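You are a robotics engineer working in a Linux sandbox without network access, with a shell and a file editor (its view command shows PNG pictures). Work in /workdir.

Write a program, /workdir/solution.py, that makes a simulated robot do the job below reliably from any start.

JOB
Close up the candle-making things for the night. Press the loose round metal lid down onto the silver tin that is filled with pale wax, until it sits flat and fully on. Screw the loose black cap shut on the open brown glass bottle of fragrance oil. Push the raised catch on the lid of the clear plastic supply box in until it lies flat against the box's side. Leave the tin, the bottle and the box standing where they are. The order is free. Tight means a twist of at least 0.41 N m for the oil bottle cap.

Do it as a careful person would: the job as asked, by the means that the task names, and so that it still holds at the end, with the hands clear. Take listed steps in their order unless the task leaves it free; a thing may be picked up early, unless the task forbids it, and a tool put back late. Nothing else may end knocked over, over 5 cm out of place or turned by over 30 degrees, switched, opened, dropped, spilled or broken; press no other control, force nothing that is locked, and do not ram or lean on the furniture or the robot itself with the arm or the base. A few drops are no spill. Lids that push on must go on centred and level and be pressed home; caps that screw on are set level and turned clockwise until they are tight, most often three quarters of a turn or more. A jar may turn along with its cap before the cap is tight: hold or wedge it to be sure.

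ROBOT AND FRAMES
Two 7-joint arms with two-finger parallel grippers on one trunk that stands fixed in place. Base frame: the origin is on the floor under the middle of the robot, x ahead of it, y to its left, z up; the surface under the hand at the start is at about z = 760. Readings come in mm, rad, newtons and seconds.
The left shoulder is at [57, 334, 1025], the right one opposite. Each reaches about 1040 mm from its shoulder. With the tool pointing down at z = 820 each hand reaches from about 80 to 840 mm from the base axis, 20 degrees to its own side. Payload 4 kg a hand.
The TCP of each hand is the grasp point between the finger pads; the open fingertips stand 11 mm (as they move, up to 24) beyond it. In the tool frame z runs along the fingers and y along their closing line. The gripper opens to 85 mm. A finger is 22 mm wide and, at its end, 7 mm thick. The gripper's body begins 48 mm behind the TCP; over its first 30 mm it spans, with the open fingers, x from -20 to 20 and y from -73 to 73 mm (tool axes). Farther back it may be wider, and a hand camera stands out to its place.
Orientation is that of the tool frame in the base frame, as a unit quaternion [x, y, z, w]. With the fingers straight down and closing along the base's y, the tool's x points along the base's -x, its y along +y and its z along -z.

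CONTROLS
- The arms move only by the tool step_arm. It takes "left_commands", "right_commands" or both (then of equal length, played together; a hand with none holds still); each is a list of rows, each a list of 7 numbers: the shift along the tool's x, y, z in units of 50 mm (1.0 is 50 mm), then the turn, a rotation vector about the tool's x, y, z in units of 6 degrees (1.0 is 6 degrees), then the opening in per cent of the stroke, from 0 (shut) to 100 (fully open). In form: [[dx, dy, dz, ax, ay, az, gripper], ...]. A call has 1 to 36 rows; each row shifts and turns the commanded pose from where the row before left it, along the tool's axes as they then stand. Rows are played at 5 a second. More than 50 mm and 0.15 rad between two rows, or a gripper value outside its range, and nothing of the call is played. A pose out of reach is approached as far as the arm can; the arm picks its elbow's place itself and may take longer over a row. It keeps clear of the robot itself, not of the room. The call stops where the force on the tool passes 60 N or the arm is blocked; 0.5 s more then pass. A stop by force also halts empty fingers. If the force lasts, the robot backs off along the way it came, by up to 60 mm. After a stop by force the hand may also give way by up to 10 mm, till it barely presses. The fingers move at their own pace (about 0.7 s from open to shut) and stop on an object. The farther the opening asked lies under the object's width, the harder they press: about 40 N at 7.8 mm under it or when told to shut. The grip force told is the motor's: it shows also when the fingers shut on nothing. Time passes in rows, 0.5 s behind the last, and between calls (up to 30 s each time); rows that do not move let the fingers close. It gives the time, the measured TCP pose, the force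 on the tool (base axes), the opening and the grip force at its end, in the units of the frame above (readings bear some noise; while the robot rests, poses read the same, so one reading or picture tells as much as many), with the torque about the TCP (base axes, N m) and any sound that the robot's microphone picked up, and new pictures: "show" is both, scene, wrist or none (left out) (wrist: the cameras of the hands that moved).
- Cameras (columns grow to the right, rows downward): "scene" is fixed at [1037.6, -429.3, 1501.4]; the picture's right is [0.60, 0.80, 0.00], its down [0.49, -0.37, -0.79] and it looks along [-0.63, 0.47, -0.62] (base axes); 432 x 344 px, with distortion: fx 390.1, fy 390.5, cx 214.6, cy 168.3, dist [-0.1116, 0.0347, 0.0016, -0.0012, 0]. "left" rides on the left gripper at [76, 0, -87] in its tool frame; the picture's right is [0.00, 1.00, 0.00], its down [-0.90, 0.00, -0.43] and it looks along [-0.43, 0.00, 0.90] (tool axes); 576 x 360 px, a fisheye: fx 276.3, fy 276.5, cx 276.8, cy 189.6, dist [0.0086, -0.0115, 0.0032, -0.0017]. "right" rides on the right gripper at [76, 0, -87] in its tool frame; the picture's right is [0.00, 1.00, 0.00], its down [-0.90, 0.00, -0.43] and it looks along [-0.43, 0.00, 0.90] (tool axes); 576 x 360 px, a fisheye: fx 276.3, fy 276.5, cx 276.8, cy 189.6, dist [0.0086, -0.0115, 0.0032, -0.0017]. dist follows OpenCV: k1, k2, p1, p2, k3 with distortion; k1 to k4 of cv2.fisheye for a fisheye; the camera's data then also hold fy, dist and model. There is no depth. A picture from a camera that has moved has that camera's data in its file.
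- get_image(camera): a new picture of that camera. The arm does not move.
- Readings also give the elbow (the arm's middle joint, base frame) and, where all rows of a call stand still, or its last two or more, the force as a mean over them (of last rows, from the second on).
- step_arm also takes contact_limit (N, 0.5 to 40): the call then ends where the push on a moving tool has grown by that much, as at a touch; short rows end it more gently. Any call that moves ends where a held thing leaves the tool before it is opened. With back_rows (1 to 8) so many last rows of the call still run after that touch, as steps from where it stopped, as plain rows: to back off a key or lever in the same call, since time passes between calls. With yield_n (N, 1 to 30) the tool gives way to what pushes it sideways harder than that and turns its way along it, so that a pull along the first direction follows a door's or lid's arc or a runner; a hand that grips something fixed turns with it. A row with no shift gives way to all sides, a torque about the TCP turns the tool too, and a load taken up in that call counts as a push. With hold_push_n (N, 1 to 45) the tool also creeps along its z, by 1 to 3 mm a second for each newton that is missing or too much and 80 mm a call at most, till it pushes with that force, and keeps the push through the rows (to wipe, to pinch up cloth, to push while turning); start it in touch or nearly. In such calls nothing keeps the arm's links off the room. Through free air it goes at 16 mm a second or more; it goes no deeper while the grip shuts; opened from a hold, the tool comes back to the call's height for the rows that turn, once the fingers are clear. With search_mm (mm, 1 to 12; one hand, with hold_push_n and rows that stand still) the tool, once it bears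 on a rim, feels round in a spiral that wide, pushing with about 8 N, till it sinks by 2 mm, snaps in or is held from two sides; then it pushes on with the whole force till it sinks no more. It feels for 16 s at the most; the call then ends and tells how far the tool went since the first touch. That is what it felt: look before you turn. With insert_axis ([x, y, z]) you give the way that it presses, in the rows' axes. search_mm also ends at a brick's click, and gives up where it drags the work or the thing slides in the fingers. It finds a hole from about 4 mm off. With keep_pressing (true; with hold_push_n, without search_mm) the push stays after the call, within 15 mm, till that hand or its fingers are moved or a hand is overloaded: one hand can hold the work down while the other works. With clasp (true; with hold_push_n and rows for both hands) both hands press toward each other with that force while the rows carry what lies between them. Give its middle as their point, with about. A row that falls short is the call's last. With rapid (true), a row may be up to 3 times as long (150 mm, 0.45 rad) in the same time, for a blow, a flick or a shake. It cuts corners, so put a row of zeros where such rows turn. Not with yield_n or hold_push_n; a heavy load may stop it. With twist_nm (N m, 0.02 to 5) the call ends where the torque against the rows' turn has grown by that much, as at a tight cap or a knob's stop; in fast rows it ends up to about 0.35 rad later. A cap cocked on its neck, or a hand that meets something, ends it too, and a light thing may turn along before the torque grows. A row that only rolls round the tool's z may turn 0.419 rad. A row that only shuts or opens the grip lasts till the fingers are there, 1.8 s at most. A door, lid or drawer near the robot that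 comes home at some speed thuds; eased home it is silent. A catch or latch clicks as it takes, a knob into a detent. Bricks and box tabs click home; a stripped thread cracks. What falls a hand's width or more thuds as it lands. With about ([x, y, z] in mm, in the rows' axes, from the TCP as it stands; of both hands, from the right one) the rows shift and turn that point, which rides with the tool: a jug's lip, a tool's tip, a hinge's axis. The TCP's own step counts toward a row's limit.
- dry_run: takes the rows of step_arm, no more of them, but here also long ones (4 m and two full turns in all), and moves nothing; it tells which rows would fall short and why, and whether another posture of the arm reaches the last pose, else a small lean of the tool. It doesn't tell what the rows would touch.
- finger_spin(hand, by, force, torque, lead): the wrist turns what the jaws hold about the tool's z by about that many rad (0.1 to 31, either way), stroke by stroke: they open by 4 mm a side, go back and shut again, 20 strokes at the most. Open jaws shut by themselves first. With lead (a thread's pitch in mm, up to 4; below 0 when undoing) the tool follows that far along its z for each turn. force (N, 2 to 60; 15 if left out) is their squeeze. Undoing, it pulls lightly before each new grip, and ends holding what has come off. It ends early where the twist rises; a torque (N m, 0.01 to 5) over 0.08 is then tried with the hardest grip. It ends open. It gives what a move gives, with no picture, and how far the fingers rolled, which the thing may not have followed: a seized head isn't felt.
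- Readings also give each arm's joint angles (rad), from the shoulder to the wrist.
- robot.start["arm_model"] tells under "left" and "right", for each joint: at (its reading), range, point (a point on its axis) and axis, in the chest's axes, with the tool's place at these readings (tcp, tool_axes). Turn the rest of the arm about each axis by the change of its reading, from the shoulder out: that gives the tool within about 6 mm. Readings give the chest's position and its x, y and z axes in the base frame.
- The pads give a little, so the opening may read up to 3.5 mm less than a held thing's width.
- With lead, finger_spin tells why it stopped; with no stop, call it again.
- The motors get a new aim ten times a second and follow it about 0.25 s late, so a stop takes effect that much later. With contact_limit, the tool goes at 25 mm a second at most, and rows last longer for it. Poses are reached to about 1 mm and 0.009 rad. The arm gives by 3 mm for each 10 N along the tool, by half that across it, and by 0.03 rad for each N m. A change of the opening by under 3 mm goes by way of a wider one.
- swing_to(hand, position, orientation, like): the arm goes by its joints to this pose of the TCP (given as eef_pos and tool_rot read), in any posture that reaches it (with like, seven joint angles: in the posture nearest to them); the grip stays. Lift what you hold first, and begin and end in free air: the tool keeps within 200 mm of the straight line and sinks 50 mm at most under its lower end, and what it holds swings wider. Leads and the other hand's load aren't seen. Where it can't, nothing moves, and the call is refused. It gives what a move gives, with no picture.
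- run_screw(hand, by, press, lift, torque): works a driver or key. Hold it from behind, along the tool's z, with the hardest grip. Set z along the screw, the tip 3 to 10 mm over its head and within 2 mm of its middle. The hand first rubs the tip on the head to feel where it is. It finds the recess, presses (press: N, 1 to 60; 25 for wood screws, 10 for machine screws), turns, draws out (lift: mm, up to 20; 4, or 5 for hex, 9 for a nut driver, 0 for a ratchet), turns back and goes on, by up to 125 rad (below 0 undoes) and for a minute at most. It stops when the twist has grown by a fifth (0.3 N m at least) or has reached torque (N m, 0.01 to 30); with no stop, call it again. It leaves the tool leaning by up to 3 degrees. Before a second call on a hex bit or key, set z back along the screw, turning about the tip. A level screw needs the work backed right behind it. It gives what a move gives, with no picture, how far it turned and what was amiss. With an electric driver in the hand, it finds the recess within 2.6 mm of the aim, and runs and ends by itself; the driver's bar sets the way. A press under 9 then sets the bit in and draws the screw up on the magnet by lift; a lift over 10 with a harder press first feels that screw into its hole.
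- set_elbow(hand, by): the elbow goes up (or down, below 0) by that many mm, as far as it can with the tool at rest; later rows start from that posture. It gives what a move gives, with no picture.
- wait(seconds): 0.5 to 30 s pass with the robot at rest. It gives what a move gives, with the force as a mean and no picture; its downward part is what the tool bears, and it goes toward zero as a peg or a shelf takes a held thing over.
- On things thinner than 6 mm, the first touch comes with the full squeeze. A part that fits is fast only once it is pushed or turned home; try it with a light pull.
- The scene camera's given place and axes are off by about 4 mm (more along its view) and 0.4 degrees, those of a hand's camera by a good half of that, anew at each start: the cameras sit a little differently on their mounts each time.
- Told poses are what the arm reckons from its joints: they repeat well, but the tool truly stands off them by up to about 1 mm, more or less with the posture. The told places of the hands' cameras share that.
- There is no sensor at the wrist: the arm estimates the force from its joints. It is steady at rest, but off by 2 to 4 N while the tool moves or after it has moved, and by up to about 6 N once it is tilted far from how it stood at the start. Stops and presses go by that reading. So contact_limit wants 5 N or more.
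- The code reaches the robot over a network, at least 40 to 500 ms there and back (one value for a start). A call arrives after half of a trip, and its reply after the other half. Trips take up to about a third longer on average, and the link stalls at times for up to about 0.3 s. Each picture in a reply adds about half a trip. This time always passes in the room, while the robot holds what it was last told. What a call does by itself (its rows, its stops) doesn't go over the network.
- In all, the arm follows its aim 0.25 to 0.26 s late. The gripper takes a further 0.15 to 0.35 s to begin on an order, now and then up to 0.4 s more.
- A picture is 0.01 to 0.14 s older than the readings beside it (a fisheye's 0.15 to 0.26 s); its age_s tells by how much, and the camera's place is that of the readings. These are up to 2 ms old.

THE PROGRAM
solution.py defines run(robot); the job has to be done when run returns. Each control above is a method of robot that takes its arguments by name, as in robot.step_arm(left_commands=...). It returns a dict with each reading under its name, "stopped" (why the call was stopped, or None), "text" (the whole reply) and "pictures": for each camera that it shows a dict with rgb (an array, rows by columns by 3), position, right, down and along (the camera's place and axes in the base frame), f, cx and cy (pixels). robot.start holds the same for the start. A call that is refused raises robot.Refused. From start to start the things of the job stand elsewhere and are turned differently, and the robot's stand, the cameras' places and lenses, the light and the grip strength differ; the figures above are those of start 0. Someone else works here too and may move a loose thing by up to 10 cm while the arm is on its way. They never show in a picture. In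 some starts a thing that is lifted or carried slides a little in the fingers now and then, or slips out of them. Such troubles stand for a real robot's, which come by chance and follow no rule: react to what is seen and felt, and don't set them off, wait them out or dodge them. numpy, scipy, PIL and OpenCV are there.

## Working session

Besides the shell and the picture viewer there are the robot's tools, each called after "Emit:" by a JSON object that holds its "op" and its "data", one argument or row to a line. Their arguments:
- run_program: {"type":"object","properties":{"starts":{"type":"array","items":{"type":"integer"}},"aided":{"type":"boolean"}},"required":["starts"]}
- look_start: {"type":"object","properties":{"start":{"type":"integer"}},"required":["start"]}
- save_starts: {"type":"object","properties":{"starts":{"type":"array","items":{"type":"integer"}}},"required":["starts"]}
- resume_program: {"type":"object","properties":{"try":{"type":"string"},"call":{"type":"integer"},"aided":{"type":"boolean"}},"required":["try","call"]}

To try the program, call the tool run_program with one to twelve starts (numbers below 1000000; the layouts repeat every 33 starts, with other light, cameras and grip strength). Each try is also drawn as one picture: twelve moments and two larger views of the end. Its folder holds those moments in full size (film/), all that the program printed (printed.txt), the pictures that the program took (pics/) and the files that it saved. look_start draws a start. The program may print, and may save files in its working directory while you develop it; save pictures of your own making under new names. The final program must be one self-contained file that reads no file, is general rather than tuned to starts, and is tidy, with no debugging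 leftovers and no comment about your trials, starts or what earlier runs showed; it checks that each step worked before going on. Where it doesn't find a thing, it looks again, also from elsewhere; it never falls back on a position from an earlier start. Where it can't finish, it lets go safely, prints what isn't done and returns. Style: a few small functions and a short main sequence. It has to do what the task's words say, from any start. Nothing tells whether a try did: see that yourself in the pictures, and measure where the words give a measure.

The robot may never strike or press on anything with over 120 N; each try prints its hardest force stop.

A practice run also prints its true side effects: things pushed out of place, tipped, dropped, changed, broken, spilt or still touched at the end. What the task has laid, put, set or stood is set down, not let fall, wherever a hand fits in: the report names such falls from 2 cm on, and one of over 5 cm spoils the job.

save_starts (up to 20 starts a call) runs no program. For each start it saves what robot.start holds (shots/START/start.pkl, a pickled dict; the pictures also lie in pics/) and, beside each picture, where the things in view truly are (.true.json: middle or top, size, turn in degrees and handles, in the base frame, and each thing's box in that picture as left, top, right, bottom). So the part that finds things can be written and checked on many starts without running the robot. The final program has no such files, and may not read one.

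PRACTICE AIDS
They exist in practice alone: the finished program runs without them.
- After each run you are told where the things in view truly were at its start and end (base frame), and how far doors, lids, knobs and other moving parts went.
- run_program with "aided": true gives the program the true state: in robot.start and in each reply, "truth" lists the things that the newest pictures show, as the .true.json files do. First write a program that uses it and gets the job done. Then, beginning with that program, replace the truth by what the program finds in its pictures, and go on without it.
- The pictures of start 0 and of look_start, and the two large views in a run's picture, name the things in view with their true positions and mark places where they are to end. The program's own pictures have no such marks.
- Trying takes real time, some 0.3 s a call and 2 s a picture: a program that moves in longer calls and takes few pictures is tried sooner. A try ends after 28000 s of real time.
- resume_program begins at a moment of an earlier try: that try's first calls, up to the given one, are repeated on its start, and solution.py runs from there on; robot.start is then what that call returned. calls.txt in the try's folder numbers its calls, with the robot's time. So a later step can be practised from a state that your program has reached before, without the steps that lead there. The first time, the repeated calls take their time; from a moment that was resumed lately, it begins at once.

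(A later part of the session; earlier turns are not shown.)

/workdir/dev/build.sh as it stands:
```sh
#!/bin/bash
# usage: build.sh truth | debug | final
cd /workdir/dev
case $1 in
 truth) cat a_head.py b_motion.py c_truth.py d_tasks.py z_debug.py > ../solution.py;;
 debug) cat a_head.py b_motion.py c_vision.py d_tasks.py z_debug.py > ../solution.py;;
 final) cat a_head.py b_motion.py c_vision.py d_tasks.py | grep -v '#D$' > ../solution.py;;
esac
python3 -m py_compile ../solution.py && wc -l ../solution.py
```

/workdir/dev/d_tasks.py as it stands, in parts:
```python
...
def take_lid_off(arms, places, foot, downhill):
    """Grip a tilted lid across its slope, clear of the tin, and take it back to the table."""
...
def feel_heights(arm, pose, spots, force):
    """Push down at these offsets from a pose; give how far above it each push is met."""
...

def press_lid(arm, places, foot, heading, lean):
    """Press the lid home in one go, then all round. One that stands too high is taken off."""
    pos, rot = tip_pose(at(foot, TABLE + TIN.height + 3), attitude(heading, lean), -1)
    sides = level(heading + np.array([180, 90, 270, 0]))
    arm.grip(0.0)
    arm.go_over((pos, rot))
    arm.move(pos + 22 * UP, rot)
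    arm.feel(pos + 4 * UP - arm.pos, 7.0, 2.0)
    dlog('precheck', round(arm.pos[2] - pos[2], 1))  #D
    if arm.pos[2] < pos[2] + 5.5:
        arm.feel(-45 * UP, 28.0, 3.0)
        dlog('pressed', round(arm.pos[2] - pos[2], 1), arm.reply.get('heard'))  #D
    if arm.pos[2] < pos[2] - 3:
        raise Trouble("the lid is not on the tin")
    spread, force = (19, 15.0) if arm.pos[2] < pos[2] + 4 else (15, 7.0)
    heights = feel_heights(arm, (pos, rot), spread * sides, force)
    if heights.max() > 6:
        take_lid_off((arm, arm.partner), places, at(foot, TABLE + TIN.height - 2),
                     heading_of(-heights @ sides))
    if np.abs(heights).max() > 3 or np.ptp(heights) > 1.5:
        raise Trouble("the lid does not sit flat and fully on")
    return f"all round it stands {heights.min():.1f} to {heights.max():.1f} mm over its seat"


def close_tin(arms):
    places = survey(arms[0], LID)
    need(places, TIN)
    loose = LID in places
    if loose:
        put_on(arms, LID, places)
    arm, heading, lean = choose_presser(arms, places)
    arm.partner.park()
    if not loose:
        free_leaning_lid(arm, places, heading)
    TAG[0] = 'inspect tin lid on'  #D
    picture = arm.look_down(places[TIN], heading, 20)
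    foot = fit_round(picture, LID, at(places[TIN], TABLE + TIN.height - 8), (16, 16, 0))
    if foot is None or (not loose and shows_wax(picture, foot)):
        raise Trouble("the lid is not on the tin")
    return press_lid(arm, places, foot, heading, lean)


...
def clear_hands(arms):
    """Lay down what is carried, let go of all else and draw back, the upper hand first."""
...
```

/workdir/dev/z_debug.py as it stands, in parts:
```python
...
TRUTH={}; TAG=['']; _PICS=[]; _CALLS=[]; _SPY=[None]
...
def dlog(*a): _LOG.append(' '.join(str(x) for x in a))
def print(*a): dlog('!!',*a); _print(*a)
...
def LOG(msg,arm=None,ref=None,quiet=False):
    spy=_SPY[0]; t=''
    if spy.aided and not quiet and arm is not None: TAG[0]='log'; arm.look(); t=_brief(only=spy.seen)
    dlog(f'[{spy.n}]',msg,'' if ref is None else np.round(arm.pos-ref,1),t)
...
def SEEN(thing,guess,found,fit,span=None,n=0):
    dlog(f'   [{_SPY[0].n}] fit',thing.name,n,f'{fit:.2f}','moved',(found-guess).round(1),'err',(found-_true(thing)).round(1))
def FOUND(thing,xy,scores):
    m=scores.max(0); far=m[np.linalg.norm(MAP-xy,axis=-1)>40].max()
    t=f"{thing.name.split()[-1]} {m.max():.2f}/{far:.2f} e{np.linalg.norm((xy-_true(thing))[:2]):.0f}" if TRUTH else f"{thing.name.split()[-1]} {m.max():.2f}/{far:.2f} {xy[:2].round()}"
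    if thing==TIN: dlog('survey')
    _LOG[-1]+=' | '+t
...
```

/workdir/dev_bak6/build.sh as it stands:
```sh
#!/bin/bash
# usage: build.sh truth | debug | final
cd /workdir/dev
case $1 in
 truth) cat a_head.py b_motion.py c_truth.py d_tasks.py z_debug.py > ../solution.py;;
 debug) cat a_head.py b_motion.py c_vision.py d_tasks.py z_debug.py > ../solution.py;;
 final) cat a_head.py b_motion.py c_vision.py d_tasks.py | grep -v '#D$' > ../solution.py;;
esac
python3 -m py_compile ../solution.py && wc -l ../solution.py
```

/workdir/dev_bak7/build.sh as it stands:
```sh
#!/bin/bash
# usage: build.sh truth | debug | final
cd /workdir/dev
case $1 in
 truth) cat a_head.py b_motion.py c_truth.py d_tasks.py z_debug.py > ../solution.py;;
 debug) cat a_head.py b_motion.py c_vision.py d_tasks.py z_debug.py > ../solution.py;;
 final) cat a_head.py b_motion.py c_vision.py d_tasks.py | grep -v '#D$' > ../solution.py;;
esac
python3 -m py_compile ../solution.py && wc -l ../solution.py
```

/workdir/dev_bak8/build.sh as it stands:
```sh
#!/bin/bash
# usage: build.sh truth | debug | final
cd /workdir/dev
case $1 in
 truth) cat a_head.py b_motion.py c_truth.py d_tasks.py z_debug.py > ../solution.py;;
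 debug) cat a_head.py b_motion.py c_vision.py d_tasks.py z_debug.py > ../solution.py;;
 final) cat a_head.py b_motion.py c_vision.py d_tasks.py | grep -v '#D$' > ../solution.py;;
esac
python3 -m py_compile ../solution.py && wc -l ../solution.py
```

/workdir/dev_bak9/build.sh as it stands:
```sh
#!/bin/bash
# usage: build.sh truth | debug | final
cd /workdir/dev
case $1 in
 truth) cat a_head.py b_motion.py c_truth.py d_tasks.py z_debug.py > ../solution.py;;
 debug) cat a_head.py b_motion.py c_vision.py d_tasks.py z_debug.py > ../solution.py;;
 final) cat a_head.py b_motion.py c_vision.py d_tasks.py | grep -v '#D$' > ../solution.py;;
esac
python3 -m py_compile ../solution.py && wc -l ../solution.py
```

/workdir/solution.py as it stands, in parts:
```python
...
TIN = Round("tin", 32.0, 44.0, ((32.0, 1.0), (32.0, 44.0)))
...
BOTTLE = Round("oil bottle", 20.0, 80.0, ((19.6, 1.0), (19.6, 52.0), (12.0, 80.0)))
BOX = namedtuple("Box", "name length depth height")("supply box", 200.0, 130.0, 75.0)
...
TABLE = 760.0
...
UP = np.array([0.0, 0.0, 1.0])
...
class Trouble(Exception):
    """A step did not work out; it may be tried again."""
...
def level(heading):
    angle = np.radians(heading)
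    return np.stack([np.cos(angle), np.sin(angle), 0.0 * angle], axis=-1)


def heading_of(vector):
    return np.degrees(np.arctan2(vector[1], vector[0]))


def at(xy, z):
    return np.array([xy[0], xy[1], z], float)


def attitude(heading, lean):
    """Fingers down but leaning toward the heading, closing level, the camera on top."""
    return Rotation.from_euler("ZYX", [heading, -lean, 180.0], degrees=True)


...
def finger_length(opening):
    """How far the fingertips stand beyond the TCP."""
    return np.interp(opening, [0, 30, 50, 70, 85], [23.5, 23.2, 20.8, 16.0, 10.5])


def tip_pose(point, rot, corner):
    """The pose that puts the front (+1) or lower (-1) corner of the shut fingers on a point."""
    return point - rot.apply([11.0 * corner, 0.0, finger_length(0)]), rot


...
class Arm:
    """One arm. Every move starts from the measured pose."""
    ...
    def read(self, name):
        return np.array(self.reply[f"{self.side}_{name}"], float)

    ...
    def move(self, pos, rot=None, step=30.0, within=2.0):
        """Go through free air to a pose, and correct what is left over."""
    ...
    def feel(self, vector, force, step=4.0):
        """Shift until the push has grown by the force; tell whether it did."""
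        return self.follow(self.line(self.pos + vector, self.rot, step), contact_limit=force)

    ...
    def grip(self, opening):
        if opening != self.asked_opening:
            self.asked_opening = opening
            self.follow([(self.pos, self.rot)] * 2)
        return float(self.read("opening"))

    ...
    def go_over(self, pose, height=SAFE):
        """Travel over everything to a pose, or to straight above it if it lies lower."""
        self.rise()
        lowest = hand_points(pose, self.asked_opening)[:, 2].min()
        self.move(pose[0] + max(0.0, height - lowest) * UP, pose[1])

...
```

```bash
cd /workdir; grep -h "^pressed" runs/*/log.txt | awk '{k=($2>-3&&$2<4)?"seat":"off"; c[k" "$3]++} END{for(i in c) print i,c[i]}'; grep -H "^pressed" runs/*/log.txt | awk '$2>-3&&$2<4&&$3!="snap"' | head
python3 - <<'EOF'
p='/workdir/dev/d_tasks.py'; s=open(p).read()
a=s.index('def press_lid('); b=s.index('def close_tin(')
new='''def press_home(arm, pose):
    """Press on the lid's middle, and harder if it does not snap; give its height and if it did."""
    for force in (28.0, 40.0):
        height, = feel_heights(arm, pose, [0 * UP], force)
        snapped = "snap" in str(arm.reply.get("heard"))
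        dlog('pressed', round(height, 1), arm.reply.get('heard'), force, arm.read("ft_force"))  #D
        if height < -3:
            raise Trouble("the lid is not on the tin")
        if snapped or height > 4:
            break
    return height, snapped


def press_lid(arm, places, foot, heading, lean):
    """Press the lid home, then all round. One that stands too high is taken off."""
    pos, rot = tip_pose(at(foot, TABLE + TIN.height + 3), attitude(heading, lean), -1)
    sides = level(heading + np.array([180, 90, 270, 0]))

    def all_round(gently):
        spread, force = (15, 7.0) if gently else (19, 15.0)
        heights = feel_heights(arm, (pos, rot), spread * sides, force)
        if heights.max() > 6:
            take_lid_off((arm, arm.partner), places, at(foot, TABLE + TIN.height - 2),
                         heading_of(-heights @ sides))
        return heights

    arm.grip(0.0)
    arm.go_over((pos, rot))
    arm.move(pos + 22 * UP, rot)
    arm.feel(pos + 4 * UP - arm.pos, 7.0, 2.0)
    dlog('precheck', round(arm.pos[2] - pos[2], 1), arm.read("ft_force"), arm.reply["stopped"])  #D
    if arm.pos[2] > pos[2] + 5.5:
        all_round(gently=True)
    middle, snapped = press_home(arm, (pos, rot))
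    heights = all_round(gently=middle > 4)
    if heights.min() < -3 or heights.max() > (3 if snapped else 1.5) or np.ptp(heights) > 1.5:
        raise Trouble("the lid does not sit flat and fully on")
    return (f"{'it snapped home' if snapped else 'it was pressed hard'}, and all round it stands "
            f"{heights.min():.1f} to {heights.max():.1f} mm over its seat")


'''
open(p,'w').write(s[:a]+new+s[b:])
EOF
bash dev/build.sh debug; cat >> solution.py <<'EOF'

def _run(robot):
    arms = [Arm(robot, "left"), Arm(robot, "right")]
    for arm, partner in zip(arms, arms[::-1]):
        arm.partner = partner
    arm = min(arms, key=lambda a: a.pos[2])
    arm.asked_opening, arm.camera_errors = 0.0, [np.zeros(3)]
    heading, lean, _ = arm.rot.as_euler("ZYX", degrees=True)
    lean = -lean
    foot = arm.pos + arm.rot.apply([-11.0, 0, finger_length(0)])
    LOG(f'start {arm.side} {foot} {heading:.0f} {lean:.0f} F {arm.read("ft_force")}', arm)
    places = {TIN: at(foot, 0), BOTTLE: np.array([783., 14, 0]), BOX: np.array([708., -221, 1])}
    arm.go_over = lambda *a: None
    try:
        print(press_lid(arm, places, foot, heading, lean))
    except Trouble as t:
        print(t)
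    del arm.go_over
    clear_hands(arms)
EOF
cat > dev/pressed.py <<'EOF'
import glob,os,re
for pre in ('061','066','069','071','075','080','083'):
    out=[]
    for d in sorted(glob.glob(f'/workdir/runs/{pre}_start*')):
        L=[l.split() for l in open(d+'/calls.txt') if re.match(r'\d+ ',l)]
        t=[float(l[1]) for l in L]; k=[l[3] for l in L]; dur=[0]+[b-a for a,b in zip(t,t[1:])]
        best=None
        for i in range(len(k)):
            if k[i]!='get_image': continue
            j=i+1
            while j<len(k) and k[j]=='step_arm': j+=1
            if j<len(k) and k[j]=='swing_to' and 19<=j-i<=34:
                longs=[m for m in range(i+3,j-3) if 2.55<dur[m]<4.3]
                if len(longs)>=5 and all(3<=b-a<=5 for a,b in zip(longs[:5],longs[1:5])): best=''.join(str(b-a) for a,b in zip(longs[:5],longs[1:5]))
        out.append(f'{d.split("start")[1]}:{best}')
    print(pre,' '.join(out))
EOF
python3 dev/pressed.py
```

```text
seat None 3
seat snap 10
off None 9
runs/059_start149/log.txt:pressed 1.3 None
runs/059_start149/log.txt:pressed 1.2 None
runs/059_start149/log.txt:pressed 1.1 None
1355 ../solution.py
061 200:None 201:3333 202:3333 203:None 204:None 205:3333 206:None 207:None 208:3333 209:None 210:None 211:3333
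066 212:3333 213:None 214:None 215:None 216:None 217:None 218:None 219:None 220:None 221:None 222:None 223:None
069 224:None 225:None 226:None 227:3333 228:3333 229:3333 230:3333 231:None 232:None 233:None 234:3333 245:4333
071 235:3333 236:3333 237:None 238:3333 239:None 240:None 241:3333 242:3333 243:3333 244:None 246:3333 247:None
075 248:None 249:4333 250:3333 251:None 252:3333 253:3333 254:None 255:None 256:3333 257:None 258:None 273:3333
080 259:3333 260:3333 261:None 262:3333 263:None 264:None 265:None 266:None 267:3333 268:None 269:None 283:3333
083 270:None 271:3333 272:3333 274:None 275:None 276:None 277:None 278:None 279:None 280:None 281:3333 282:None
```

Emit:
{"op": "resume_program", "data": {
  "try": "083_start271",
  "call": 355,
  "aided": true
}}

```text
start 271: the program ran to its end; ended at 641 s after 25 calls; force stops 0; side effects: none; picture: runs/084_start271/film.png
truly, at the start (base frame, mm): lavender tin candle middle [783.0, 149.0, 782.0], turned -172.0 degrees; fragrance oil bottle middle [782.0, 15.0, 800.0], turned -152.0 degrees; supply box catch middle [698.0, -220.0, 813.0], turned to 80.0 degrees (shut 0.0, open 80.0); tin lid middle [680.0, 200.0, 766.0], turned -90.0 degrees; oil bottle cap middle [680.0, 30.0, 766.0], turned -90.0 degrees; dye bottle middle [737.0, -200.0, 805.0], turned -178.0 degrees; dye bottle cap middle [737.0, -217.0, 805.0], turned -178.0 degrees; long tealight wick middle [738.0, -148.0, 810.0], turned -90.0 degrees; dye bottle middle [738.0, -272.0, 805.0], turned -176.0 degrees; supply box lid middle [769.0, -220.0, 829.0], turned to -0.0 degrees (shut 0.0, open 115.0); dye bottle cap middle [739.0, -289.0, 805.0], turned -176.0 degrees; dye bottle middle [727.0, -216.0, 774.0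], turned -178.0 degrees
truly, at the end (base frame, mm): lavender tin candle middle [770.0, 227.0, 782.0], turned -171.0 degrees; fragrance oil bottle middle [783.0, 14.0, 800.0], turned -150.0 degrees; supply box catch middle [708.0, -221.0, 804.0], turned to -0.0 degrees (shut 0.0, open 80.0); dye bottle cap middle [744.0, -289.0, 805.0], turned -175.0 degrees; dye bottle middle [743.0, -272.0, 805.0], turned -175.0 degrees; dye bottle cap middle [742.0, -218.0, 805.0], turned -177.0 degrees; dye bottle cap middle [735.0, -295.0, 774.0], turned 4.0 degrees; dye bottle middle [734.0, -277.0, 774.0], turned 4.0 degrees; dye bottle middle [741.0, -200.0, 805.0], turned -177.0 degrees; dye bottle cap middle [732.0, -234.0, 774.0], turned -177.0 degrees; supply box lid middle [774.0, -220.0, 829.0], turned to -0.0 degrees (shut 0.0, open 115.0); dye bottle middle [731.0, -217.0, 774.0], turned -177.0 degrees; tin lid middle [770.0, 227.0, 800.0], turned -81.0 degrees; long tealight wick middle [777.0, -260.0, 810.0], turned -89.0 degrees; dye bottle cap middle [763.0, -298.0, 774.0], turned 3.0 degrees; dye bottle middle [762.0, -281.0, 774.0], turned 3.0 degrees
truly, parts that move: supply box catch turns from 0 (shut) to 80 (open) degrees: 80 at the start, -0 to 80 on the way, -0 at the end; supply box lid turns from 0 (shut) to 115 (open) degrees: -0 at the start, -0 to -0 on the way, -0 at the end
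it snapped home, and all round it stands 0.2 to 0.3 mm over its seat
```

```bash
cd /workdir; cp dev/final_v5.py solution.py; cat runs/084_start271/log.txt | cut -c1-200
```

```text
[1] start left [767.2396022  226.94793112 859.44248534] -9 14 F [ 2.1  0.4 -0.7]  lid [767, 227, 802] y-81 t0; candle [767, 227, 782] y-171 t0; cap [783, 14, 837] y-79 t0; bottle [783, 14, 800] y-150 
precheck 4.0 [1.7 0.5 0.8] None
   >> [6] heard: snap
[6] heights 28.0 [0.]  
pressed 0.0 snap 28.0 [0.9 1.7 2.4]
[19] heights 15.0 [0.2 0.3 0.2 0.2]  lid [770, 227, 800] y-81 t0; candle [770, 227, 782] y-171 t0; cap [783, 14, 837] y-79 t0; bottle [783, 14, 800] y-150 t0; catch [711, -221, 812] a-0.0
!! it snapped home, and all round it stands 0.2 to 0.3 mm over its seat
END lid [770, 227, 800] y-81 t0; candle [770, 227, 782] y-171 t0; cap [783, 14, 837] y-79 t0; bottle [783, 14, 800] y-150 t0; catch [711, -221, 812] a-0.0 t 640.1
```

```bash
cd /workdir; bash dev/build.sh final; cp solution.py dev/final_v6.py; awk 'length>100' solution.py | wc -l; grep -c "dlog\|LOG(\|TAG\|TRUTH\|SEEN\|FOUND" solution.py; sed -n '/^def press_home/,/^def close_tin/p' solution.py
```

```text
1249 ../solution.py
0
0
def press_home(arm, pose):
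    """Press on the lid's middle, and harder if it does not snap; give its height and if it did."""
    for force in (28.0, 40.0):
        height, = feel_heights(arm, pose, [0 * UP], force)
        snapped = "snap" in str(arm.reply.get("heard"))
        if height < -3:
            raise Trouble("the lid is not on the tin")
        if snapped or height > 4:
            break
    return height, snapped


def press_lid(arm, places, foot, heading, lean):
    """Press the lid home, then all round. One that stands too high is taken off."""
    pos, rot = tip_pose(at(foot, TABLE + TIN.height + 3), attitude(heading, lean), -1)
    sides = level(heading + np.array([180, 90, 270, 0]))

    def all_round(gently):
        spread, force = (15, 7.0) if gently else (19, 15.0)
        heights = feel_heights(arm, (pos, rot), spread * sides, force)
        if heights.max() > 6:
            take_lid_off((arm, arm.partner), places, at(foot, TABLE + TIN.height - 2),
                         heading_of(-heights @ sides))
        return heights

    arm.grip(0.0)
    arm.go_over((pos, rot))
    arm.move(pos + 22 * UP, rot)
    arm.feel(pos + 4 * UP - arm.pos, 7.0, 2.0)
    if arm.pos[2] > pos[2] + 5.5:
        all_round(gently=True)
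    middle, snapped = press_home(arm, (pos, rot))
    heights = all_round(gently=middle > 4)
    if heights.min() < -3 or heights.max() > (3 if snapped else 1.5) or np.ptp(heights) > 1.5:
        raise Trouble("the lid does not sit flat and fully on")
    return (f"{'it snapped home' if snapped else 'it was pressed hard'}, and all round it stands "
            f"{heights.min():.1f} to {heights.max():.1f} mm over its seat")


def close_tin(arms):
```

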